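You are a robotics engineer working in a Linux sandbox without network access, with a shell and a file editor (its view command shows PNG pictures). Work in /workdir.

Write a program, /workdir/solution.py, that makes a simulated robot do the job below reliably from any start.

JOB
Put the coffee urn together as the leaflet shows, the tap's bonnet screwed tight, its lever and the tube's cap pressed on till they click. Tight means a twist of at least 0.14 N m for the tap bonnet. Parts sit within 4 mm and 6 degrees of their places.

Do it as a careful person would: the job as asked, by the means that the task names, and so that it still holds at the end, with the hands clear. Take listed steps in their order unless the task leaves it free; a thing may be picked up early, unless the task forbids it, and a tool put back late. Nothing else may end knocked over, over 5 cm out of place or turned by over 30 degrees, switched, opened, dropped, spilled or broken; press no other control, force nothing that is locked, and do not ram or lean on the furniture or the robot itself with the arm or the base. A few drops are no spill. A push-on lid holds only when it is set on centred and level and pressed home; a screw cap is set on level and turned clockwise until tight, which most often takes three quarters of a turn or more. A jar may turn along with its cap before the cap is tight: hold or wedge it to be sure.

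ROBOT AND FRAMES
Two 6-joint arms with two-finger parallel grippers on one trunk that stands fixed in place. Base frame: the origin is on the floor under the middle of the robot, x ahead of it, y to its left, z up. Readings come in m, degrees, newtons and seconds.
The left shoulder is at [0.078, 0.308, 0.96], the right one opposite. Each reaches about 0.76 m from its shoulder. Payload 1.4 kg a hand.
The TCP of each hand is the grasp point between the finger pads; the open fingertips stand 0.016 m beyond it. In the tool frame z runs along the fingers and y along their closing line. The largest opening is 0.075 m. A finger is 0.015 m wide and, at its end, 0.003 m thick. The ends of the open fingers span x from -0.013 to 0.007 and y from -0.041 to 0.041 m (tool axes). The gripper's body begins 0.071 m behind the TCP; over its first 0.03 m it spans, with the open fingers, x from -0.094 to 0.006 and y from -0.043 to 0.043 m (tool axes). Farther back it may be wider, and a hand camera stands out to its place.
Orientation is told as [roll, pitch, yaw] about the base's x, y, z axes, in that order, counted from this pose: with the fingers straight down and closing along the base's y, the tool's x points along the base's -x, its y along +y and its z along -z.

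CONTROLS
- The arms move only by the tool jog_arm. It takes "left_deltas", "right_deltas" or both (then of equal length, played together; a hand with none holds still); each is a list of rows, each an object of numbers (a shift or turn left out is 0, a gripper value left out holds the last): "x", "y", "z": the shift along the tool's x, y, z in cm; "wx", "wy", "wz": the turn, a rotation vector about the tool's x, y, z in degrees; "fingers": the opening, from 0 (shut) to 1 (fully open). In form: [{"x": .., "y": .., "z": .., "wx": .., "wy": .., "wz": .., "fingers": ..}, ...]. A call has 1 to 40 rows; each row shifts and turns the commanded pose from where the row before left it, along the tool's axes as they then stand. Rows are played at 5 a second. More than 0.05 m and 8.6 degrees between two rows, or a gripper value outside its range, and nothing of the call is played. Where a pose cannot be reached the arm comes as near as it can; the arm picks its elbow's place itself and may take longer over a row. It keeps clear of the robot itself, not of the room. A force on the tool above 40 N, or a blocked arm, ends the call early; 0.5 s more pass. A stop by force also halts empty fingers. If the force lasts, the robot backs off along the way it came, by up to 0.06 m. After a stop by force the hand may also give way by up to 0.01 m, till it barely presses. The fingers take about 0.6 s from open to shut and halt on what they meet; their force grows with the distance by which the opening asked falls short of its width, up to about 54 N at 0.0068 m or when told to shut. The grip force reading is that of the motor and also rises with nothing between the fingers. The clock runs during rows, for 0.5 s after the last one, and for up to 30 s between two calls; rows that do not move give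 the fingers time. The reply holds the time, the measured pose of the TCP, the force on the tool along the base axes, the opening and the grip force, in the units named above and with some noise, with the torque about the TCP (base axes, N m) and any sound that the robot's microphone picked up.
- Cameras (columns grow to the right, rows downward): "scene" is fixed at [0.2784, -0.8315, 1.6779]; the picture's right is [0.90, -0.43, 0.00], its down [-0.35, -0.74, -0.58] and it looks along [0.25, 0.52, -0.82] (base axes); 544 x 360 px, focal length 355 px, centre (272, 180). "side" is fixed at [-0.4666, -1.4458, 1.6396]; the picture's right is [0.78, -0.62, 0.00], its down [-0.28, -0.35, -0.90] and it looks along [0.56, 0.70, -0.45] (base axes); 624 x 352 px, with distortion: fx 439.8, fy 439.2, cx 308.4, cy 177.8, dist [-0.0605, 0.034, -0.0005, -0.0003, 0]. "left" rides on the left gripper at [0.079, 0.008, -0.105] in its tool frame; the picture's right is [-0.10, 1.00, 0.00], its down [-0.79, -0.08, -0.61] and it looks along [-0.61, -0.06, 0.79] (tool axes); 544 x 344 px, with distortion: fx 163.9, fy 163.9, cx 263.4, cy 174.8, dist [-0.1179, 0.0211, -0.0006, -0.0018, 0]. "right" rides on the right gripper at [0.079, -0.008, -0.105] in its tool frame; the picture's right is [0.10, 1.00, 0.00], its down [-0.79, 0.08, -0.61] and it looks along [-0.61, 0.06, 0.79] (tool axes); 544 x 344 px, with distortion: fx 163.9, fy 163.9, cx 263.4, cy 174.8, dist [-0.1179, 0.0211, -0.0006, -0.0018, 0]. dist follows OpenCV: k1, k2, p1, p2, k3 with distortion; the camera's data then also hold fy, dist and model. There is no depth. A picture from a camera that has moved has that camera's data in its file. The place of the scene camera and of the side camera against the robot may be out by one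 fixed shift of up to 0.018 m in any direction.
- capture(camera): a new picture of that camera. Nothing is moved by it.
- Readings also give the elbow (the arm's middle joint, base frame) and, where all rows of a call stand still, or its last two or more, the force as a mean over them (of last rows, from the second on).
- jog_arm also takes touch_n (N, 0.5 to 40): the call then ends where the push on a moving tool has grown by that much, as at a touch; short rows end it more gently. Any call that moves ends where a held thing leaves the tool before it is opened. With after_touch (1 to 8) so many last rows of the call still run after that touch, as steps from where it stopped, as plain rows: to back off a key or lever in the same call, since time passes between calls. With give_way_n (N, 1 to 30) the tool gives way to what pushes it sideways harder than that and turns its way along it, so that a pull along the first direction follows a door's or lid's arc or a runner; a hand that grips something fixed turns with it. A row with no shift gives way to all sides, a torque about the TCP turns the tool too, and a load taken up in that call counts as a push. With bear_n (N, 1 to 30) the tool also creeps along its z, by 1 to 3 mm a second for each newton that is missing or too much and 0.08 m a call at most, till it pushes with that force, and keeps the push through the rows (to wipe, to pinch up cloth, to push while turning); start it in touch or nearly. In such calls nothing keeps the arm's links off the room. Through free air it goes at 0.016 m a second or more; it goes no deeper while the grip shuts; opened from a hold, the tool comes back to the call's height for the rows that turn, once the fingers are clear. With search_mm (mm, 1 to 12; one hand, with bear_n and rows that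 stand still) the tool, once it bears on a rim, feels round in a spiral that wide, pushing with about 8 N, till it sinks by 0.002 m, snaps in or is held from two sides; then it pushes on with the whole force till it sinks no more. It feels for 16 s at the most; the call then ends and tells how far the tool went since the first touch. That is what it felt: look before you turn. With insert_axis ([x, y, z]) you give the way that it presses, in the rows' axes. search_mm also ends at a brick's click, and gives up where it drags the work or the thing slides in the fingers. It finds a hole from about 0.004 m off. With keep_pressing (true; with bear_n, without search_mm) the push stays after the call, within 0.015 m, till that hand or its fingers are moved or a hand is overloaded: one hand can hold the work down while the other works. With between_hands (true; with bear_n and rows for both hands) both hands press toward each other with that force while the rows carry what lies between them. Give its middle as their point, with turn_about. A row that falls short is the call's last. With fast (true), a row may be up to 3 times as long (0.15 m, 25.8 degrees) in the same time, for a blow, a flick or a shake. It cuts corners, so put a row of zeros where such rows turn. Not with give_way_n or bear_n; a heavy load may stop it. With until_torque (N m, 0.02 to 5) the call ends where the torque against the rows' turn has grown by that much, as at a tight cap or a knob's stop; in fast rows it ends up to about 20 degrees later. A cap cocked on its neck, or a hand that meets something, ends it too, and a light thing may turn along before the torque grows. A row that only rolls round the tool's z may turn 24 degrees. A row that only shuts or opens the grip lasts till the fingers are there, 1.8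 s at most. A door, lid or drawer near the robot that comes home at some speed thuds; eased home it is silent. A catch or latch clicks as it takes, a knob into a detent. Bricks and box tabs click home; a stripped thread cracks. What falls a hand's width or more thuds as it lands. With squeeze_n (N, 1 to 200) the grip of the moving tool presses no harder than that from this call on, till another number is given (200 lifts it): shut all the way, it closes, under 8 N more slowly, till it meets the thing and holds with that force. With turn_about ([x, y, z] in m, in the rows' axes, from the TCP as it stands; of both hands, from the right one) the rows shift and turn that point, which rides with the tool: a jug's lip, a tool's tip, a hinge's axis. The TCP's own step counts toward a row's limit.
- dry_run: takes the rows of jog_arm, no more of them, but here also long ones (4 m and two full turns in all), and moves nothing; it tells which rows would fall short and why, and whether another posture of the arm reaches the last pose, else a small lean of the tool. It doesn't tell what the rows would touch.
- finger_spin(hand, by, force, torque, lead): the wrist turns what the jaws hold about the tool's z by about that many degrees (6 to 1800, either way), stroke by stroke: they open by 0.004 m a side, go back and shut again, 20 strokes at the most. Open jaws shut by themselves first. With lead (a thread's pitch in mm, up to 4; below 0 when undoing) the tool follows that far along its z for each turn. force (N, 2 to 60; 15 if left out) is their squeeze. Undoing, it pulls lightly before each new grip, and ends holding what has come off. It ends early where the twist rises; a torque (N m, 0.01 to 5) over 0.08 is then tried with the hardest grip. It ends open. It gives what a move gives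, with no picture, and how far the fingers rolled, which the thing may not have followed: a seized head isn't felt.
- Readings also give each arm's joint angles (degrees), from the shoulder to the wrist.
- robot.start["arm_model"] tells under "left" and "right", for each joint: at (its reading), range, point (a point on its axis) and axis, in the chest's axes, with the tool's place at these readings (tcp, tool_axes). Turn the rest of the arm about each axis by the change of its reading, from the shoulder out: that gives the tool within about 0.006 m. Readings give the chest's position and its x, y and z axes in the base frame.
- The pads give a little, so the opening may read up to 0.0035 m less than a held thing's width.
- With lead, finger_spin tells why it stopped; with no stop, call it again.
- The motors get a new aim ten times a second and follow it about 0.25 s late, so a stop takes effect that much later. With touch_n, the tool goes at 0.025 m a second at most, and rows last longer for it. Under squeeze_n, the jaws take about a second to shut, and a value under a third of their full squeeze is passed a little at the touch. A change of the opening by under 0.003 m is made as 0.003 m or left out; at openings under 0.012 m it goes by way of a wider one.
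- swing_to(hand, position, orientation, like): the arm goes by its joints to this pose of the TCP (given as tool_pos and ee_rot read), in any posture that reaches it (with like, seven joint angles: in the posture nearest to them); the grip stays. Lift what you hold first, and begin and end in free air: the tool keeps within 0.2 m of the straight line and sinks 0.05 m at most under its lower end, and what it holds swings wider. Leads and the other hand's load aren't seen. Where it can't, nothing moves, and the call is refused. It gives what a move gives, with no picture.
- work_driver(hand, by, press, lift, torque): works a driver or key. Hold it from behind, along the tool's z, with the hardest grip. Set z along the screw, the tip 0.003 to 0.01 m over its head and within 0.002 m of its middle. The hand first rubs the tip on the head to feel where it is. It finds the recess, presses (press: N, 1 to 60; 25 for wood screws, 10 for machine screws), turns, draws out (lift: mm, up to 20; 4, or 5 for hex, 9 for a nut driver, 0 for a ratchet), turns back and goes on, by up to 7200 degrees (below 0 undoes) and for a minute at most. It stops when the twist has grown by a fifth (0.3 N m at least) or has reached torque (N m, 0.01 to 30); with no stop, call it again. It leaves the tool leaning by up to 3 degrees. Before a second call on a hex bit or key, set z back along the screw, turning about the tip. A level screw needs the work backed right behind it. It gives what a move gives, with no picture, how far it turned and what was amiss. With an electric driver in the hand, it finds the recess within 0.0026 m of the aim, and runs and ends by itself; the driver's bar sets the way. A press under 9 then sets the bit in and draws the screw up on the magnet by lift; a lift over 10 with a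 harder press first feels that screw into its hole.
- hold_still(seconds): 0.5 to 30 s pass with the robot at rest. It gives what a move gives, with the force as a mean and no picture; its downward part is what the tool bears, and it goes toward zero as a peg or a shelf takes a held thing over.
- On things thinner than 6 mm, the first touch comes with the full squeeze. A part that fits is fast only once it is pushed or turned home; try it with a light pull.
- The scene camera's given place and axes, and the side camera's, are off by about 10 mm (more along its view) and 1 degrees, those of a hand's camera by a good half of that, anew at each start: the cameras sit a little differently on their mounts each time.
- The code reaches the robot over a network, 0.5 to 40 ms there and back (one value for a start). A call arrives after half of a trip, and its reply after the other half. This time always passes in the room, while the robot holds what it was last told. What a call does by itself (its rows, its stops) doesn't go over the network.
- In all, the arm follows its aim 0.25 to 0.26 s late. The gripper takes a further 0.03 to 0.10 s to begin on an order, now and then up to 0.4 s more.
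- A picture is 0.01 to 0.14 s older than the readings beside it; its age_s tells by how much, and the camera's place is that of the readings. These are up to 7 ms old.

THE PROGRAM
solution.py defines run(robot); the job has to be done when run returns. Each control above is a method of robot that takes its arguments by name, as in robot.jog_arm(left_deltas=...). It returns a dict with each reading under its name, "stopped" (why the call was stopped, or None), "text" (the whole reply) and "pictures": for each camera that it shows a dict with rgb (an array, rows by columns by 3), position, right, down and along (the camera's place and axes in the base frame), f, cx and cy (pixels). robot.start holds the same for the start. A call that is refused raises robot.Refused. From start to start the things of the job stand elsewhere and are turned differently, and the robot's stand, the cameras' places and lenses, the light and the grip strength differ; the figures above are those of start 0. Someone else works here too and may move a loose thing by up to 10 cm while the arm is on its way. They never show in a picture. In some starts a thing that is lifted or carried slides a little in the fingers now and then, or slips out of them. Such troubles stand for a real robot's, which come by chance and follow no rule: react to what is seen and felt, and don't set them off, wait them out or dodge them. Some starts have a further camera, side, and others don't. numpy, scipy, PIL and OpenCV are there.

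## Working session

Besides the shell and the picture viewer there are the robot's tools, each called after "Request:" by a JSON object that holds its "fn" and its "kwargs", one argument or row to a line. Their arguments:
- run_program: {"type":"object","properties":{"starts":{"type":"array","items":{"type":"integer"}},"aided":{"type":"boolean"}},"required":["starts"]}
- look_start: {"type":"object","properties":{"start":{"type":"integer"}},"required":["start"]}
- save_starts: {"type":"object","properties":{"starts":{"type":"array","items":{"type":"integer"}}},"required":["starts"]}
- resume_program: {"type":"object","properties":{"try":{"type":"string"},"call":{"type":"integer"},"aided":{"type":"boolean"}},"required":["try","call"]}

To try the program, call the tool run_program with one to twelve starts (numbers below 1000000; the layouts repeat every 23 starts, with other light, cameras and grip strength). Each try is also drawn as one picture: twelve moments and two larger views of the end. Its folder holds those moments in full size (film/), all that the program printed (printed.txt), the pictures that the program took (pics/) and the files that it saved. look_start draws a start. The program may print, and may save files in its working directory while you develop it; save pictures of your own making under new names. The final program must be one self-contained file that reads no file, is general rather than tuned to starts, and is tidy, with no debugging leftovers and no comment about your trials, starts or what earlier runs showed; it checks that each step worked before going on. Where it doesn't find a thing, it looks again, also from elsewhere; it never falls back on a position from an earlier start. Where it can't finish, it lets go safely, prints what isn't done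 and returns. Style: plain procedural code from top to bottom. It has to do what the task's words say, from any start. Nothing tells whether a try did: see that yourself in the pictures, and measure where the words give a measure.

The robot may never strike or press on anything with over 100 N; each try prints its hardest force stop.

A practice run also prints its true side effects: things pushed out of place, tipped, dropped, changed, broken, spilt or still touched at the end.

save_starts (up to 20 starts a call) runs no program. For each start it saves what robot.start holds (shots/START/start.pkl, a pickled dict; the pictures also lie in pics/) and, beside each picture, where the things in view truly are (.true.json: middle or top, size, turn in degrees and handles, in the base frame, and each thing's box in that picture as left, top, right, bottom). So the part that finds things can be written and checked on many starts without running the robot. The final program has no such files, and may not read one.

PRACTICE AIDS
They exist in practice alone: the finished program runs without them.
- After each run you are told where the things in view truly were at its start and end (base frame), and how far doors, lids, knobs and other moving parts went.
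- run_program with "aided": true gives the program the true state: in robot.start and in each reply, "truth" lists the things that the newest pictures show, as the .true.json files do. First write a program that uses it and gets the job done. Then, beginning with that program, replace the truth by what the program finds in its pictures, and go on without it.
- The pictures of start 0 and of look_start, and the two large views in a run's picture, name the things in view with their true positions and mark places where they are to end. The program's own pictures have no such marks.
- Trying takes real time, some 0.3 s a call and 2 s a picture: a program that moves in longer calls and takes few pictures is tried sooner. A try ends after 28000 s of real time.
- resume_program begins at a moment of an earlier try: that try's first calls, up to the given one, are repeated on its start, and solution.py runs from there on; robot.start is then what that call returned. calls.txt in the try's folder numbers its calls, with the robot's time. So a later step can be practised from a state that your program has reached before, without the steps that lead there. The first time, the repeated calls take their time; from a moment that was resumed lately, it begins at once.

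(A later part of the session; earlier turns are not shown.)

```bash
cd /workdir && cat src/e_motion.py src/f_survey.py
```

```text
# ---------------------------------------------------------------- keeping clear

def solids_of(poses, more=()):
    """The solids of these things, as the inverses of their poses and their sizes."""
    solids = [(pose @ s["at"], s["size"]) for name, pose in poses.items() for s in SHAPES[name]]
    solids += [(s["at"], s["size"]) for s in more]
    return inverse(np.array([s[0] for s in solids])), np.array([s[1] for s in solids])


def distances(solids, points, most=0.1):
    """From each point to the nearest solid; negative inside."""
    back, size = solids
    flat = points.reshape(-1, 3)
    low, high = flat.min(0), flat.max(0)
    centres = -np.einsum("sji,sj->si", back[:, :3, :3], back[:, :3, 3])
    near = length(centres - np.clip(centres, low, high)) < length(size[:, :3]) + most
    back, size = back[near].astype(np.float32), size[near].astype(np.float32)[..., None]
    x, y, z = (np.abs(back[:, k, :3] @ flat.T.astype(np.float32) + back[:, k, 3:]) for k in range(3))
    r = np.sqrt(x * x + y * y)
    side = np.maximum(np.maximum(x - size[:, 0], y - size[:, 1]), np.maximum(r - size[:, 3], size[:, 4] - r))
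    z -= size[:, 2]
    gap = np.sqrt(np.maximum(side, 0) ** 2 + np.maximum(z, 0) ** 2) + np.minimum(np.maximum(side, z), 0)
    return gap.min(0, initial=most).reshape(points.shape[:-1])


def skin(solid):
    """Points all over a solid."""
    hx, hy, hz, radius, _ = solid["size"]
    around = np.linspace(0, 2 * np.pi, max(6, int(min(radius, 0.1) * 360)), endpoint=False)
    ring = [(radius * np.cos(a), radius * np.sin(a)) for a in around] if radius < 1 else [(i * hx, j * hy) for i in (-1, 1) for j in (-1, 1)]
    levels = np.linspace(-hz, hz, int(hz / 0.012) + 2) if hz > 0.003 else [-hz]
    return carry(solid["at"], np.array([(x, y, z) for x, y in ring for z in levels]))


SKINS = {name: np.concatenate([skin(solid) for solid in SHAPES[name]]) for name in SHAPES}


def placed_things():
    return {name: pose_of(name) for name in SHAPES if name in POSE and name not in HELD.values()}


def arm_balls(hand, q, tool_balls):
    """Centres and radii of the balls of an arm, from the forearm on, at joint angles q."""
    frames = links(hand, q)[1:3] + (true_tool(hand, q),)
    groups = ARM_BALLS[1:] + [tool_balls]
    return np.concatenate([carry(f, g[:, :3]) for f, g in zip(frames, groups)], -2), np.concatenate([g[:, 3] for g in groups])


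def tool_balls(hand, width=None, load=True):
    balls = hand_balls(opening(hand) if width is None else width)
    if load and hand in HELD:
        balls = np.r_[balls, np.pad(carry(POSE[HELD[hand]], SKINS[HELD[hand]]), ((0, 0), (0, 1)))]
    return balls


def arm_solids(hand, q):
    """An arm as a few solids, for the other arm to keep clear of."""
    upper, fore, wrist, tool = links(hand, q)
    return [tube(50, -50, 310, at=upper), tube(45, 0, 285, at=fore @ shift(z=0.06) @ turn("y", 90)), block(65, 38, -38, 80, at=wrist @ shift(0.03)),
            block(52, 60, -170, -45, at=tool @ shift(-0.044)), block(20, 50, -45, 16, at=tool @ shift(-0.012)), block(50, 25, -135, -85, at=tool @ shift(0.055))]


def room(changes=(), arm=None):
    """All that has to be kept clear of: the things (some perhaps elsewhere, or None for away), the table, the trunk and an arm."""
    poses = {name: pose for name, pose in dict(placed_things(), **dict(changes)).items() if pose is not None}
    return solids_of(poses, SURROUNDINGS + (arm_solids(arm, angles(arm)) if arm else []))


def clearance(hand, q, solids, balls):
    """How far the arm stays from the solids and from its own upper arm, for each set of joint angles."""
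    q = np.atleast_2d(q)
    result = np.full(len(q), -1.0)
    usable = np.flatnonzero(slack(q) > 0)
    for part in np.array_split(usable, len(usable) // 40 + 1) if len(usable) else ():
        centres, radii = arm_balls(hand, q[part], balls)
        result[part] = (distances(solids, centres) - radii).min(1)
        own = carry(inverse(links(hand, q[part])[0]), centres[:, 9:])
        own[..., 2] -= np.clip(own[..., 2], -0.05, UPPER_ARM)
        result[part] = np.minimum(result[part], (length(own) - radii[9:]).min(1) - 0.06)
    return result


def between(a, b, step=1.5):
    return np.linspace(a, b, int(np.abs(b - a).max() / step) + 2)


def route(hand, start, goal, solids, balls, margin):
    """Waypoints in joint space from start to goal that keep the margin, or None (two trees grown toward each other)."""
    at_ends = clearance(hand, np.array([start, goal]), solids, balls)

    def free_share(a, b):
        line = between(a, b)
        need = np.minimum(margin, np.min([gap - 0.002 + 0.0006 * np.abs(line - end).max(1) for gap, end in zip(at_ends, (start, goal))], 0))
        for k in range(0, len(line), 20):
            bad = np.flatnonzero(clearance(hand, line[k:k + 20], solids, balls) < need[k:k + 20])
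            if len(bad):
                return max(0, k + bad[0] - 2) / (len(line) - 1)
        return 1.0

    def grow(tree, toward):
        nearest = int(np.argmin([length(node - toward) for node, _ in tree]))
        share = free_share(tree[nearest][0], toward)
        if share > 0:
            tree.append((tree[nearest][0] + share * (toward - tree[nearest][0]), nearest))
        return share

    def branch(tree):
        nodes, k = [], len(tree) - 1
        while k is not None:
            nodes.append(tree[k][0])
            k = tree[k][1]
        return nodes

    trees = [[(start, None)], [(goal, None)]]
    if grow(trees[0], goal) == 1:
        return [goal]
    for attempt in range(600):
        mine, theirs = trees[attempt % 2], trees[1 - attempt % 2]
        near = start + RANDOM.uniform() * (goal - start) if attempt % 4 < 2 else mine[RANDOM.integers(len(mine))][0]
        sample = np.clip(near + RANDOM.normal([0, -8, -4, 0, 0, 0], [12, 16, 16, 16, 10, 14]) * (1 + attempt / 200), LOW + 3, HIGH - 3)
        if grow(mine, sample) > 0 and grow(theirs, mine[-1][0]) == 1:
            break
    else:
        return None
    path = branch(trees[0])[::-1] + branch(trees[1])[1:]
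    for _ in range(25):
        i, j = np.sort(RANDOM.uniform(0, len(path) - 1, 2))
        a, b = (path[int(k)] + k % 1 * (path[int(k) + 1] - path[int(k)]) for k in (i, j))
        if int(i) < int(j) and free_share(a, b) == 1:
            path = path[:int(i) + 1] + [a, b] + path[int(j) + 1:]
    kept = [start]
    for node, after in zip(path[1:], path[2:]):
        if free_share(kept[-1], after) < 1:
            kept.append(node)
    return kept[1:] + [goal]


# ---------------------------------------------------------------- moving

def rows_along(poses):
    steps = []
    for a, b in zip(poses, poses[1:]):
        way = apart(a, b)
        count = int(max(length(way[:3]) / 0.048, np.degrees(length(way[3:])) / 8.4)) + 1
        steps += [apart(a @ nudge(way * k / count), a @ nudge(way * (k + 1) / count)) for k in range(count)]
    return [dict(zip(("x", "y", "z", "wx", "wy", "wz"), map(float, np.r_[100 * s[:3], np.degrees(s[3:])]))) for s in steps]


def jog(hand, rows, **options):
    """Play the rows; the reply of the last call."""
    for k in range(0, len(rows), 40):
        reply = call("jog_arm", **{f"{hand}_deltas": rows[k:k + 40]}, **options)
        if reply["stopped"]:
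            break
    return reply


def follow(hand, waypoints, pace=1.0):
    """Go through waypoints in joint space, starting and ending gently."""
    q = np.concatenate([between(a, b, 0.25) for a, b in zip([angles(hand)] + waypoints, waypoints)])
    tools = links(hand, q)[3]
    moved = np.diff(tools, axis=0)
    cost = np.maximum(length(moved[:, :3, 3]) / 0.04, np.linalg.norm(moved[:, :3, :3], axis=(1, 2)) / 0.185) / pace
    cost = np.r_[0, np.cumsum(cost)]
    marks = np.r_[0, np.linspace(0.4, cost[-1] - 0.4, int(cost[-1]) + 2), cost[-1]] if cost[-1] > 1 else np.array([0, 0.5, 1]) * cost[-1]
    q = np.stack([np.interp(marks, cost, column) for column in q.T], 1)
    return jog(hand, rows_along(links(hand, q)[3]) + [{}])


def travel(hand, goal, margin=0.02):
    """Take the arm round everything to these joint angles."""
    solids, balls = room(arm=OTHER[hand]), tool_balls(hand)
    if slack(goal) <= 0:
        raise Trouble(f"the {hand} arm does not reach")
    for _ in range(3):
        if np.abs(angles(hand) - goal).max() < 1.5:
            return
        path = route(hand, angles(hand), goal, solids, balls, margin) or route(hand, angles(hand), goal, solids, balls, margin / 2)
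        if path is None:
            raise Trouble(f"the {hand} arm finds no free way")
        reply = follow(hand, path, 0.7 if hand in HELD else 1.0)
        if reply["stopped"]:
            raise Trouble(f"the {hand} arm was stopped: {reply['stopped']}")


def slide(hand, goal, step=0.02, degrees=5, rest=1, **options):
    """Take the true tool straight to a pose."""
    start, way = tool_pose(hand), apart(tool_pose(hand), goal)
    count = int(max(length(way[:3]) / step, np.degrees(length(way[3:])) / degrees)) + 1
    poses = [as_read(hand, start @ nudge(way * k / count)) for k in range(1, count + 1)]
    return jog(hand, rows_along([read_tool(hand)] + poses) + [{}] * rest, **options)


def glide(hand, goal, step=0.02):
    """Slide through what should be free air."""
    reply = slide(hand, goal, step)
    if reply["stopped"]:
        raise Trouble(f"the {hand} hand was stopped: {reply['stopped']}")


def lower(hand, goal):
    """Take the tool gently down to a pose, or as far as it goes."""
    left = np.inf
    for _ in range(4):
        slide(hand, goal, 0.004, touch_n=6)
        before, left = left, (tool_pose(hand) - goal)[2, 3]
        if left < 0.0015 or before - left < 0.001:
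            break


def tow(hand, tools):
    """Take the tool through these poses against a steady load. Make up for how far it trails, and ease off at the end."""
    ordered = read_tool(hand)
    for part in np.array_split(tools, 3) + [tools[-1:]]:
        poses = [read_tool(hand)] + [as_read(hand, tool) for tool in part]
        ordered = ordered @ inverse(poses[0]) @ poses[-1]
        if jog(hand, rows_along(poses) + [{}])["stopped"]:
            return
    jog(hand, rows_along([ordered, read_tool(hand)]) + [{}])


def set_fingers(hand, width, **options):
    return jog(hand, [{"fingers": float(np.clip(width / OPEN, 0, 1))}], **options)


# ---------------------------------------------------------------- looking round

def station(hand, outward):
    """Joint angles high above all things, from which the hand's camera looks down over the table."""
    tool = shift(*shoulder(hand)) @ turn("z", SIDE[hand] * outward) @ shift(0.29, 0, 0.15) @ pointing(0, 24)
    return joints_for(hand, tool)


def look_round(outward_angles):
    """Pictures from both hands, each at these stations."""
    pictures = []
    for hand in SIDE:
        set_fingers(hand, 0.014)
        travel(hand, station(hand, outward_angles[-1]))
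    for hand in SIDE:
        for outward in outward_angles:
            travel(hand, station(hand, outward))
            pictures.append(photograph(hand))
    return pictures


def placed(solids, pose):
    return [dict(solid, at=pose @ solid["at"]) for solid in solids]


def nearest_first(pictures, name):
    def distance(picture):
        recall(picture)
        return length(relative(picture["camera"], name)[0][:3, 3])
    return sorted(pictures, key=distance)


def choose(name, candidates, covariance, pictures, solids):
    """Believe the candidate pose that fits best in the pictures nearest to it, if it fits well."""
    merits = []
    for pose in candidates:
        believe(name, pose, covariance)
        shares = []
        for picture in nearest_first(pictures, name):
            recall(picture)
            found = trial(picture, name, solids) if len(shares) < 4 else None
            shares += [found["share"]] if found else []
        merits.append((sum(shares) + 0.3) / (len(shares) + 0.6))
    POSE.pop(name, None)
    if max(merits, default=0) > 0.68:
        believe(name, candidates[int(np.argmax(merits))], covariance)
    return name in POSE


def confirm(name, pictures, solids=None):
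    for picture in nearest_first(pictures, name):
        recall(picture)
        observe(picture, name, solids)


def urn_yaw(pictures):
    """By how much the urn has to be turned for its tap and handles to agree best with the pictures."""
    yaws, merit = np.arange(0.0, 360, 3), np.zeros(120)
    samples = edge_samples(SHAPES[URN][len(URN_BODY):], 0.007)
    for picture in pictures:
        recall(picture)
        poses = relative(picture["camera"], URN)[0] @ turn("z", yaws)
        scores, shows, _ = edge_scores(picture, samples, poses, 2)
        for k in np.flatnonzero(shows.any(1)):
            merit[k] += ((scores[k] - 0.15) * shows[k] * unhidden(picture, URN, samples, poses[k])).sum()
    return yaws[merit.argmax()]


LOADED_BOARD = SHAPES[BOARD] + [solid for name, pose in ON_BOARD.items() for solid in placed(SHAPES[name], pose)]
# How a thing is sought: the grid's step, how far two pictures may differ about its place (m), and the turns to try.
SEARCH = {URN: (0.012, 0.036, [0.0]), SPREADER: (0.008, 0.016, [0.0]), LID: (0.008, 0.016, [0.0]), BASKET: (0.006, 0.012, [0.0]),
          LEAFLET: (0.025, 0.0, np.arange(-150.0, 20, 7)), BOARD: (0.014, 0.014, np.arange(0.0, 360, 10)), STEM: (0.006, 0.006, [0.0]),
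          CAP: (0.005, 0.005, [0.0]), BONNET: (0.005, 0.005, [0.0])}


def find(name, pictures):
    step, blur, yaws = SEARCH[name]
    solids = {URN: URN_BODY, BOARD: LOADED_BOARD}.get(name, SHAPES[name])
    candidates = seek(name, pictures, URN_BODY[2:] if name == URN else solids, step, yaws, blur)
    if choose(name, candidates, doubt(1000 * (blur + step / 2), 0.3, 0.1, 6 if len(yaws) > 1 else 0), pictures, solids):
        confirm(name, pictures, solids)
        if name == URN:
            believe(URN, POSE[URN] @ turn("z", urn_yaw(pictures)), doubt(5, 0.3, 0.1, 4))
            confirm(URN, pictures)
        if name == BOARD:
            for part, pose in ON_BOARD.items():
                believe(part, pose, doubt(0.7, 0.3, 0.5, 2 * (part == LEVER)), BOARD)
    take_readings(NOW["reading"])


def find_all(names, pictures=()):
    """Find these things, the large ones first: they also show how the cameras truly look. Look again from elsewhere if need be."""
    pictures = list(pictures)
    for stations in ([-40, 0, 45], [-20, 20, 70], [-50, -10, 35]):
        pictures += look_round(stations) + [photograph("scene")]
        for name in names:
            if name not in POSE:
                find(name, pictures)
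        if all(name in POSE for name in names):
            return


def survey():
    pictures = [prepare(hand, NOW["robot"].start["pictures"][hand]) for hand in SIDE]
    for picture, hand in zip(pictures, SIDE):
        observe(picture, hand)
        mask_the_hand(picture)
    find_all(list(SEARCH), pictures)
    note_the_table()


def note_the_table():
    """The table is known to be there between the things that stand on it."""
    points = np.concatenate([carry(pose, SKINS[name]) for name, pose in placed_things().items()])
    NOW["table"] = ConvexHull(points[points[:, 2] < TABLE + 0.03, :2]).equations


def on_table(points):
    """How far within the table's known part the points lie."""
    return -(points[..., :2] @ NOW["table"][:, :2].T + NOW["table"][:, 2]).max(-1)


def slipping(name, down, across, degrees):
    """The covariance of a thing that may slide (mm) and swivel between the pads."""
    gravity = np.r_[pose_of(ON[name])[2, :3] * [1, 0, 1], 0, 0, 0] * down / 1000
    to_thing = adjoint(inverse(POSE[name]) @ shift(z=GRIPS[name][2] / 1000))
    return to_thing @ (np.diag([across / 1000, 0, across / 1000, 0, np.radians(degrees), 0]) ** 2 + np.outer(gravity, gravity)) @ to_thing.T


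def observe_held(picture, name):
    """As observe; the thing is taken to have slid in the fingers where that fits the picture much better."""
    solids = SEEN_IN_HAND.get(name)
    add_doubt(name, doubt(0.1, 0.1, 0.1, 0) + slipping(name, 0.2, 0.1, 0.4))
    firm, kept = trial(picture, name, solids), NOW["doubt"].copy()
    add_doubt(name, slipping(name, 3, 1, 5))
    slid = trial(picture, name, solids)
    if not (firm and slid and slid["share"] > max(0.6, firm["share"] + 0.12 - 0.015 * firm["surprise"])):
        NOW["doubt"] = kept
    return observe(picture, name, solids)


def look(hand, *first):
    """Take a picture with the hand's camera and correct the filter by all that it shows, these things first."""
    picture = photograph(hand)
    names = list(first) + [name for name in SHAPES if name in POSE and name not in first + (LEAFLET,) and ON[name] != URN]
    return {name: (observe_held if ON[name] in SIDE else observe)(picture, name) for name in names}
```

```bash
cd /workdir && cat src/g_handle.py src/h_put.py src/i_urn.py src/j_main.py
```

```text
# ---------------------------------------------------------------- taking hold

# Where the pads hold a thing: height on its axis, its width there, how far beyond the TCP (mm); and the squeeze (N).
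GRIPS = {PLUNGER: (48, 9.2, 9, 25), SPRING: (11.5, 15.6, 11, 15), BONNET: (11.5, 42.5, 11, 20), LEVER: (11, 19.4, 11, 50), GLASS: (169, 12, 10, 12),
         CAP: (16, 29.2, 8, 50), STEM: (181, 9.8, 7, 50), BASKET: (62, 18, 7, 50), SPREADER: (13.5, 31.5, 12, 40), LID: (41, 33.8, 9, 50)}
PITCHES, HEADINGS = np.arange(0.0, 81, 5), np.arange(0.0, 360, 10)


def grip(name, heading, pitch):
    """The tool's pose in the axes of a thing that it holds."""
    height, _, beyond, _ = GRIPS[name]
    return shift(z=height / 1000) @ pointing(heading, pitch) @ shift(0.002, 0, -beyond / 1000)


def all_holds(name):
    """By pitch and heading."""
    return grip(name, HEADINGS[None, :], PITCHES[:, None])


def gape(name):
    """The opening with which the fingers go round a thing."""
    return GRIPS[name][1] / 1000 + 0.016


def backed(tool, distance):
    """The tool drawn back, half along the fingers and half upward."""
    result = tool.copy()
    result[..., :3, 3] += distance * unit(UP - tool[..., :3, 2])
    return result


def ease(hand, tools, solids, width):
    """How comfortably the arm passes through each row of tool poses: up to 2, and below 0 where it cannot."""
    q = aim(hand, tools)
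    joints = slack(q).min(-1)
    merit, able = np.full(joints.shape, -1.0), joints > 3
    if able.any():
        balls = hand_balls(width)
        far = length(balls[:, :3]) > 0.045 + width / 4
        body, tips = (clearance(hand, q[able].reshape(-1, 6), solids, b).reshape(-1, q.shape[-2]).min(1) for b in (balls[far], balls[~far]))
        twist = (np.abs(q[able][:, 0, 4] - 90) + np.abs(q[able][:, 0, 5])) / 1000
        merit[able] = np.where((body > 0.004) & (tips > 0.001), np.minimum(joints[able] / 25, 1) + np.minimum(body / 0.025, 1) - twist, -1)
    return merit


def ease_of_taking(hand, name, pose, holds):
    """For a thing that stands at this pose."""
    tools = pose @ holds
    return ease(hand, np.stack([tools, shift(z=0.035) @ tools, backed(tools, 0.045)], -3), room({name: pose}), gape(name))


def clear_for(hand):
    """The other arm goes out of the way."""
    travel(OTHER[hand], station(OTHER[hand], 45))


def approach(hand, name, hold, width):
    """Go, looking twice on the way, till the open fingers stand round a thing."""
    def goal():
        return pose_of(name) @ hold

    clear_for(hand)
    set_fingers(hand, width)
    views = aim(hand, np.array([backed(goal(), far) @ turn("y", -more) for far in (0.13, 0.1, 0.07) for more in (0, 15)] + [backed(goal(), 0.045)]))
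    travel(hand, views[np.argmax(np.minimum(clearance(hand, views, room(), tool_balls(hand)), 0.02))])
    expect(hand, name)
    travel(hand, aim(hand, backed(goal(), 0.04)), 0.01)
    expect(hand, name)
    glide(hand, backed(goal(), 0.008))
    glide(hand, goal())


def expect(hand, name):
    if not look(hand, name)[name]:
        raise Missing(name)


def seat_in_fingers(hand, name):
    """The pads have centred the thing and set it square to their closing line."""
    hand_over(name, hand)
    HELD[hand], height = name, GRIPS[name][0] / 1000
    closing = POSE[name][1, :3]
    lean = unit(np.cross(UP, closing))
    centred = POSE[name] @ shift(z=height) @ nudge(np.r_[0, 0, 0, -closing[2] * lean]) @ shift(z=-height)
    centred[1, 3] = 0
    fixed = np.array([np.r_[closing, 0, 0, 0] / 0.0002, np.r_[0, 0, 0, lean] / 0.005])
    add_doubt(name, doubt(0.5, 0.5, 1, 0) + 400 * np.linalg.pinv(fixed.T @ fixed))
    correct(hand, name, centred, fixed.T @ fixed)


def check_hold(hand):
    if abs(1000 * opening(hand) - GRIPS[HELD[hand]][1] + 1) > 4:
        raise Missing(HELD[hand])


def take(hand, name, hold):
    approach(hand, name, hold, gape(name))
    set_fingers(hand, 0, squeeze_n=GRIPS[name][3])
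    seat_in_fingers(hand, name)
    check_hold(hand)
    glide(hand, shift(z=0.035) @ tool_pose(hand), 0.012)
    check_hold(hand)
    look(hand, name)


def let_go(hand, carrier):
    name = HELD.pop(hand)
    hand_over(name, carrier)
    set_fingers(hand, gape(name))
    glide(hand, backed(tool_pose(hand), 0.045))


def upright(pose):
    return standing(pose[0, 3], pose[1, 3], bearing(pose[:, 0]))


def set_down(hand, spot):
    """Stand the held thing on the table."""
    name = HELD[hand]
    spins = spot @ turn("z", HEADINGS)
    spot = spins[np.argmax([ease_of_taking(hand, name, pose, inverse(POSE[name])[None])[0] for pose in spins])]
    travel(hand, aim(hand, shift(z=0.035) @ spot @ inverse(POSE[name])))
    check_hold(hand)
    look(hand, name)
    glide(hand, shift(z=0.008) @ spot @ inverse(POSE[name]))
    lower(hand, shift(z=-0.002) @ spot @ inverse(POSE[name]))
    let_go(hand, None)
    believe(name, upright(POSE[name]), doubt(4, 0.3, 0.1, 0))
    expect(hand, name)


def free_spots(name, hands, keep_off=()):
    """Places on the table for a thing, the best first: far from all others and from the balls to keep off, and handy for these hands."""
    radius = length(SKINS[name][:, :2]).max()
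    spots = standing(*np.mgrid[0:1:0.02, -1:1:0.02].reshape(2, -1))
    reach = np.array([length(spots[:, :2, 3] - shoulder(hand)[:2]) for hand in hands])
    usable = (on_table(spots[:, :3, 3]) > radius - 0.01) & (reach.min(0) > 0.27) & (reach.max(0) < 0.62)
    spots, reach = spots[usable], reach[:, usable]
    axis = spots[:, None, :3, 3] + UP * np.array([0.01, 0.06, 0.11])[:, None]
    others = solids_of({other: pose for other, pose in placed_things().items() if other != name})
    gap = distances(others, axis).min(1)
    for ball in keep_off:
        gap = np.minimum(gap, length(axis - ball[:3]).min(1) - ball[3])
    gap -= max(radius + 0.012, 0.04)
    order = np.argsort(np.abs(reach - 0.44).max(0) - 4 * np.minimum(gap, 0.05))
    return spots[order[gap[order] > 0]]


def set_aside(name, also_for=(), keep_off=()):
    """Move a thing to a free place, where these hands can take it too."""
    for hand in sorted(SIDE, key=lambda hand: length(pose_of(name)[:3, 3] - shoulder(hand))):
        taking = ease_of_taking(hand, name, pose_of(name), all_holds(name))
        for spot in free_spots(name, {hand, *also_for}, keep_off)[:12] if taking.max() > 0 else ():
            merit = np.minimum(taking, ease_of_taking(hand, name, spot, all_holds(name)).max(1, keepdims=True)) + 0.1 * taking
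            if merit.max() > 0.5:
                take(hand, name, all_holds(name).reshape(-1, 4, 4)[merit.argmax()])
                return set_down(hand, spot)
    raise Trouble(f"there is no way to move the {name}")


# ---------------------------------------------------------------- putting in

# Where a part ends, in the urn's axes; how far above that it meets its guide, and how far above it is let go or worked home (mm).
SEATS = {PLUNGER: (TAP @ shift(z=0.078), 36, 2), SPRING: (TAP @ shift(z=0.097), 35, 18), BONNET: (TAP @ shift(z=0.1025), 29.5, 5),
         LEVER: (TAP @ shift(z=0.1205), 11.5, 1), GLASS: (GAUGE @ shift(z=0.083), 164, 8), CAP: (GAUGE @ shift(z=0.236), 22, 1),
         STEM: (shift(z=0.05), 15, 2), BASKET: (shift(z=0.162), 80, 5), SPREADER: (shift(z=0.225), 15, 3), LID: (shift(z=0.255), 8, 0)}
THREAD = 0.002


def ease_of_putting(hand, name, holds):
    """For holds given as the tool's pose in the axes of the seat."""
    seat, mouth, free = SEATS[name]
    low, high = (pose_of(URN) @ seat @ shift(z=up / 1000) @ holds for up in (free, mouth + 20))
    return ease(hand, np.stack([low, high, backed(low, 0.045)], -3), room({name: None}), GRIPS[name][1] / 1000 + 0.012)


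def ease_by_spin(hand):
    """For the part in the hand, turned on its seat by each of the HEADINGS."""
    name = HELD[hand]
    merit = ease_of_putting(hand, name, turn("z", HEADINGS) @ inverse(POSE[name]))
    return np.where((name != LEVER) | (HEADINGS % 180 == 0), merit, -1)


def best_hold(hand, name):
    """How well the hand can both take the part and put it in, how well it can do the latter alone, and the hold for it."""
    holds = all_holds(name)
    taking, putting = ease_of_taking(hand, name, pose_of(name), holds), ease_of_putting(hand, name, holds)
    if name == BONNET:
        putting = np.minimum(putting, (putting > 1).sum(1, keepdims=True) / 8)
    putting = np.maximum(putting, np.roll(putting, len(HEADINGS) // 2, 1)) if name == LEVER else putting.max(1, keepdims=True)
    merit = np.minimum(taking, putting) + 0.1 * (taking + putting) - 0.005 * np.abs(PITCHES[:, None] - 30)
    return merit.max(), putting.max(), holds.reshape(-1, 4, 4)[merit.argmax()]


def over_seat(name, spin, up):
    """The tool's pose that holds the part so many mm over its seat."""
    return pose_of(URN) @ SEATS[name][0] @ turn("z", spin) @ shift(z=up / 1000) @ inverse(POSE[name])


def off_seat(name):
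    """Where the part is against its seat, in mm."""
    return 1000 * (inverse(SEATS[name][0]) @ relative(URN, name)[0])[:3, 3]


def downward(hand):
    """Straight down, in the tool's axes."""
    return [float(v) for v in -tool_pose(hand)[2, :3]]


def press_home(hand):
    """Press harder and harder till it clicks."""
    clicks = NOW["clicks"]
    for force in (8, 13, 18, 23, 27):
        jog(hand, [{}] * 4, bear_n=force, insert_axis=downward(hand))
        if NOW["clicks"] > clicks:
            return True
    return False


def orbit(hand, name, degrees, drop=0.0, **options):
    """Swing the hand round the thing's upright axis; gives the degrees that it went, and why it stopped."""
    start, count = tool_pose(hand), int(abs(degrees) / 8) + 1
    axis = shift(*pose_of(name)[:3, 3])
    poses = [as_read(hand, axis @ turn("z", degrees * k / count) @ shift(z=-drop * k / count) @ inverse(axis) @ start) for k in range(1, count + 1)]
    reply = jog(hand, rows_along([read_tool(hand)] + poses) + [{}], **options)
    return wrap(bearing((tool_pose(hand) @ inverse(start))[:, 0]) - degrees / 2) + degrees / 2, reply["stopped"]


def screw_tight(hand, spin):
    """Turn the bonnet clockwise, stroke by stroke, till the twist stops the hand twice running."""
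    free = ease_by_spin(hand)
    free = np.roll(free, -int(spin / 10)) > 0.6 * free.max()
    left, right = 10 * (np.argmin(free[:10].tolist() + [False]) - 1), 10 * np.argmin(free[:-10:-1].tolist() + [False])
    at, total, stops = 0.0, 0.0, 0
    while total < 1800:
        went, stopped = orbit(hand, BONNET, -right - at, THREAD * (right + at) / 360, until_torque=0.2)
        at, total = at + went, total - went
        stops = (stops + 1 if went > -30 else 1) if stopped else 0
        if stops >= 2:
            return True
        set_fingers(hand, gape(BONNET))
        at += orbit(hand, BONNET, left - at)[0]
        glide(hand, over_seat(BONNET, spin + at, max(0, 5.7 - 1000 * THREAD * total / 360)))
        set_fingers(hand, 0, squeeze_n=GRIPS[BONNET][3])
    return False


def put_in(hand):
    name, merit = HELD[hand], ease_by_spin(hand)
    spin, (seat, mouth, free) = HEADINGS[merit.argmax()], SEATS[name]
    if merit.max() < 0:
        raise Trouble(f"the {name} cannot be put in as it is held")
    travel(hand, aim(hand, over_seat(name, spin, mouth + 20)))
    for aside in ((0, 0), (0, 0), (-0.0015, 0), (0.0015, 0), (0, 0.0015), (0, -0.0015)):
        for up in (12, 7, 3):
            check_hold(hand)
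            look(hand, name, URN)
            glide(hand, shift(*aside) @ over_seat(name, spin, mouth + up))
        lower(hand, shift(*aside) @ over_seat(name, spin, free))
        look(hand, name, URN)
        if name in (LEVER, CAP):
            done = press_home(hand)
        else:
            done = off_seat(name)[2] < free + 4 and (name != BONNET or screw_tight(hand, spin))
        if done:
            let_go(hand, URN)
            believe(name, seat @ turn("z", spin), doubt(1, 1, 1, 0), URN)
            return
        glide(hand, shift(z=(mouth + 20 - off_seat(name)[2]) / 1000) @ tool_pose(hand), 0.006)
    raise Trouble(f"the {name} does not go in")


# ---------------------------------------------------------------- bringing the urn within reach
#
# Held by its tap or a handle, the urn slides like a trailer: it rolls toward the hand and turns about a point beyond its axis.

# The places to hold it by: where, the width there (m), the hand's headings and its pitches.
URN_GRIPS = [(TAP @ shift(z=0.098), 0.0306, range(135, 226, 15), range(20, 71, 10))] + [
    (shift(0, 0.123 * side, 0.215) @ turn("x", -side * lean), 0.0106, (0, 180), range(-20, 61, 20)) for side in (-1, 1) for lean in (20, 45, 70)]
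URN_BULK = np.array([(0, 0, 20, 95), (125, 0, 80, 15), (165, 0, 70, 25), (0, -110, 215, 35), (0, 110, 215, 35)]) / 1000
WORK_ROOM = np.array([(0, 0, 20, 105), (165, 0, 50, 50), (190, 0, 150, 75), (0, -110, 215, 45), (0, 110, 215, 45)]) / 1000
HAND_BULK = np.array([(-5, 0, -25, 25), (-50, 0, -88, 52), (-44, 0, -150, 40), (75, 0, -110, 30)]) / 1000
# How far from the shoulder a part's seat may lie for easy work, and how far round the urn (degrees).
HANDY = {PLUNGER: (0.55, 85), SPRING: (0.55, 85), BONNET: (0.53, 85), LEVER: (0.55, 85), GLASS: (0.6, 110), CAP: (0.56, 110),
         STEM: (0.58, 180), BASKET: (0.57, 180), SPREADER: (0.56, 180), LID: (0.6, 180)}


def urn_holds():
    """The holds that keep the hand clear of the urn itself, with the pose of the point that it turns about, and the width."""
    own, result = solids_of({name: pose_of(name) for name in POSE if name == URN or ON.get(name) == URN}), []
    for place, width, headings, pitches in URN_GRIPS:
        balls, pivot = hand_balls(width + 0.016), turn("z", bearing(place[:2, 3])) @ shift(-0.08 ** 2 / length(place[:2, 3]))
        holds = place @ pointing(*np.reshape(np.meshgrid(headings, pitches), (2, -1))) @ shift(0.002, 0, -0.004)
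        gaps = (distances(own, carry(pose_of(URN) @ holds, balls[:, :3])) - balls[:, 3]).min(1)
        result += [(hold, pivot, width) for hold in holds[gaps > 0.004]]
    return map(np.array, zip(*result))


def awkwardness(poses, parts):
    """What it costs, counted in strokes, to fit these parts with the urn at each pose."""
    total = 100 * np.maximum(0.09 - on_table(poses[:, :3, 3]), 0)
    for name in parts:
        seats, (far, round_), costs = (poses @ SEATS[name][0])[:, :2, 3], HANDY[name], []
        fetch = {hand: length(pose_of(name)[:2, 3] - shoulder(hand)[:2]) for hand in SIDE}
        for hand in SIDE:
            reach = length(seats - shoulder(hand)[:2])
            behind = np.abs(wrap(bearing(seats - poses[:, :2, 3]) - bearing(shoulder(hand) - poses[:, :3, 3]))) - round_
            handed = fetch[hand] > max(0.64, min(fetch.values()))
            costs.append((np.maximum(np.abs(reach - far + 0.13) - 0.13, 0) / 0.025) ** 2 + (np.maximum(behind, 0) / 15) ** 2
                         + handed * (20 if name in ON_BOARD else 2))
        total = total + np.min(costs, 0)
    return total


def plan_strokes(parts):
    """The cheapest of many random series of strokes: for each the hand, the hold, its width and the urn's poses; and the things in their way."""
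    holds, pivots, widths = urn_holds()
    things = [name for name in placed_things() if name != URN and ON[name] != URN]
    prices = np.array([2.0 if name in GRIPS and ON[name] is None else 50.0 for name in things])

    def in_the_way(poses, balls):
        points = carry(poses, balls[:, :3])
        return np.stack([(distances(solids_of({name: pose_of(name)}), points, 0.15) - balls[:, 3]).min(-1) < 0.012 for name in things], -1)

    start, count, steps = pose_of(URN)[None], 30000, 8
    ends, costs, blocked, series = start, np.zeros(1), np.zeros((1, len(things)), bool), [[]]
    best = awkwardness(start, parts)[0], [], blocked[0]
    for _ in range(3):
        before, k, hands = RANDOM.integers(len(ends), size=count), RANDOM.integers(len(holds), size=count), RANDOM.choice(list(SIDE), count)
        turns = np.linspace(*RANDOM.normal(0, 9, (2, count)), steps, axis=1)
        pulls, yaws = RANDOM.uniform(0, 0.03, (count, 1)), np.cumsum(turns, 1)
        x, y = (np.cumsum(pulls * f(np.radians(yaws - turns / 2)), 1) for f in (np.cos, np.sin))
        paths = (ends[before] @ pivots[k])[:, None] @ standing(*np.pad([x, y, yaws], ((0, 0), (0, 0), (1, 0))), 0) @ inverse(pivots[k])[:, None]
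        tools, able = paths @ holds[k, None], np.zeros((count, steps + 1), bool)
        for hand in SIDE:
            able[hands == hand] = slack(aim(hand, tools[hands == hand])) > 8
            able[hands == hand, 0] &= slack(aim(hand, backed(tools[hands == hand, 0], 0.045))) > 5
        keep = able.all(1)
        if not keep.any():
            break
        before, k, hands, paths, tools = before[keep], k[keep], hands[keep], paths[keep], tools[keep]
        blocked = blocked[before] | in_the_way(paths[:, 1:], URN_BULK).any(1) | in_the_way(tools, HAND_BULK).any(1)
        costs = costs[before] + 1 + length(np.diff(tools[..., :3, 3], axis=1)).sum(1)
        series = [series[b] + [(hand, holds[i], widths[i], path)] for b, hand, i, path in zip(before, hands, k, paths)]
        at_last = blocked | in_the_way(paths[:, -1], WORK_ROOM)
        totals = costs + at_last @ prices + awkwardness(paths[:, -1], parts)
        if totals.min() < best[0]:
            best = totals.min(), series[totals.argmin()], at_last[totals.argmin()]
        keep = np.argsort(totals + 50 * (costs + blocked @ prices + 1 > best[0]))[:300]
        ends, costs, blocked, series = paths[keep, -1], costs[keep], blocked[keep], [series[i] for i in keep]
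    return best[1], [name for name, hit in zip(things, best[2]) if hit]


def haul(hand, hold, width, path):
    """Slide the urn through these poses."""
    path = inverse(pose_of(URN)) @ path
    approach(hand, URN, hold, width + 0.016)
    set_fingers(hand, 0, squeeze_n=50)
    if abs(opening(hand) - width) < 0.005:
        start, tool = pose_of(URN), tool_pose(hand)
        path = [a @ nudge(share * apart(a, b)) for a, b in zip(path, path[1:]) for share in (1 / 3, 2 / 3, 1)]
        tow(hand, start @ np.array(path) @ inverse(start) @ tool)
        POSE[URN] = upright(tool_pose(hand) @ inverse(tool) @ start)
        add_doubt(URN, doubt(10, 0.3, 0.1, 6))
    set_fingers(hand, width + 0.016)
    look(hand, URN)
    glide(hand, backed(tool_pose(hand), 0.045))
    expect(hand, URN)


def bring_urn_near(parts):
    """Slide and turn the urn till the hands can fit these parts, and first move what is in its way."""
    for _ in range(10):
        strokes, in_the_way = plan_strokes(parts)
        if not strokes:
            return
        if in_the_way:
            balls = [(path, URN_BULK) for _, _, _, path in strokes] + [(path @ hold, HAND_BULK) for _, hold, _, path in strokes]
            balls += [(strokes[-1][3][-1:], WORK_ROOM)]
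            set_aside(in_the_way[0], keep_off=[np.r_[point, ball[3]] for poses, group in balls for points in carry(poses, group[:, :3])
                                               for point, ball in zip(points, group)])
        else:
            haul(*strokes[0])


# ---------------------------------------------------------------- the job

def fetch(name):
    """Take a part so that it can be put in; gives the hand."""
    for _ in range(3):
        options = {hand: best_hold(hand, name) for hand in SIDE}
        hand = max(SIDE, key=lambda hand: options[hand][0])
        if options[hand][0] > 0.3:
            take(hand, name, options[hand][2])
            return hand
        hand = max(SIDE, key=lambda hand: options[hand][1])
        if options[hand][1] > 0.5:
            set_aside(name, [hand])
        else:
            bring_urn_near([part for part in SEATS if ON[part] != URN])
    raise Trouble(f"the {name} cannot be taken so that it goes in")


def run(robot):
    begin(robot)
    survey()
    bring_urn_near(list(SEATS))
    for name in SEATS:
        put_in(fetch(name))
```

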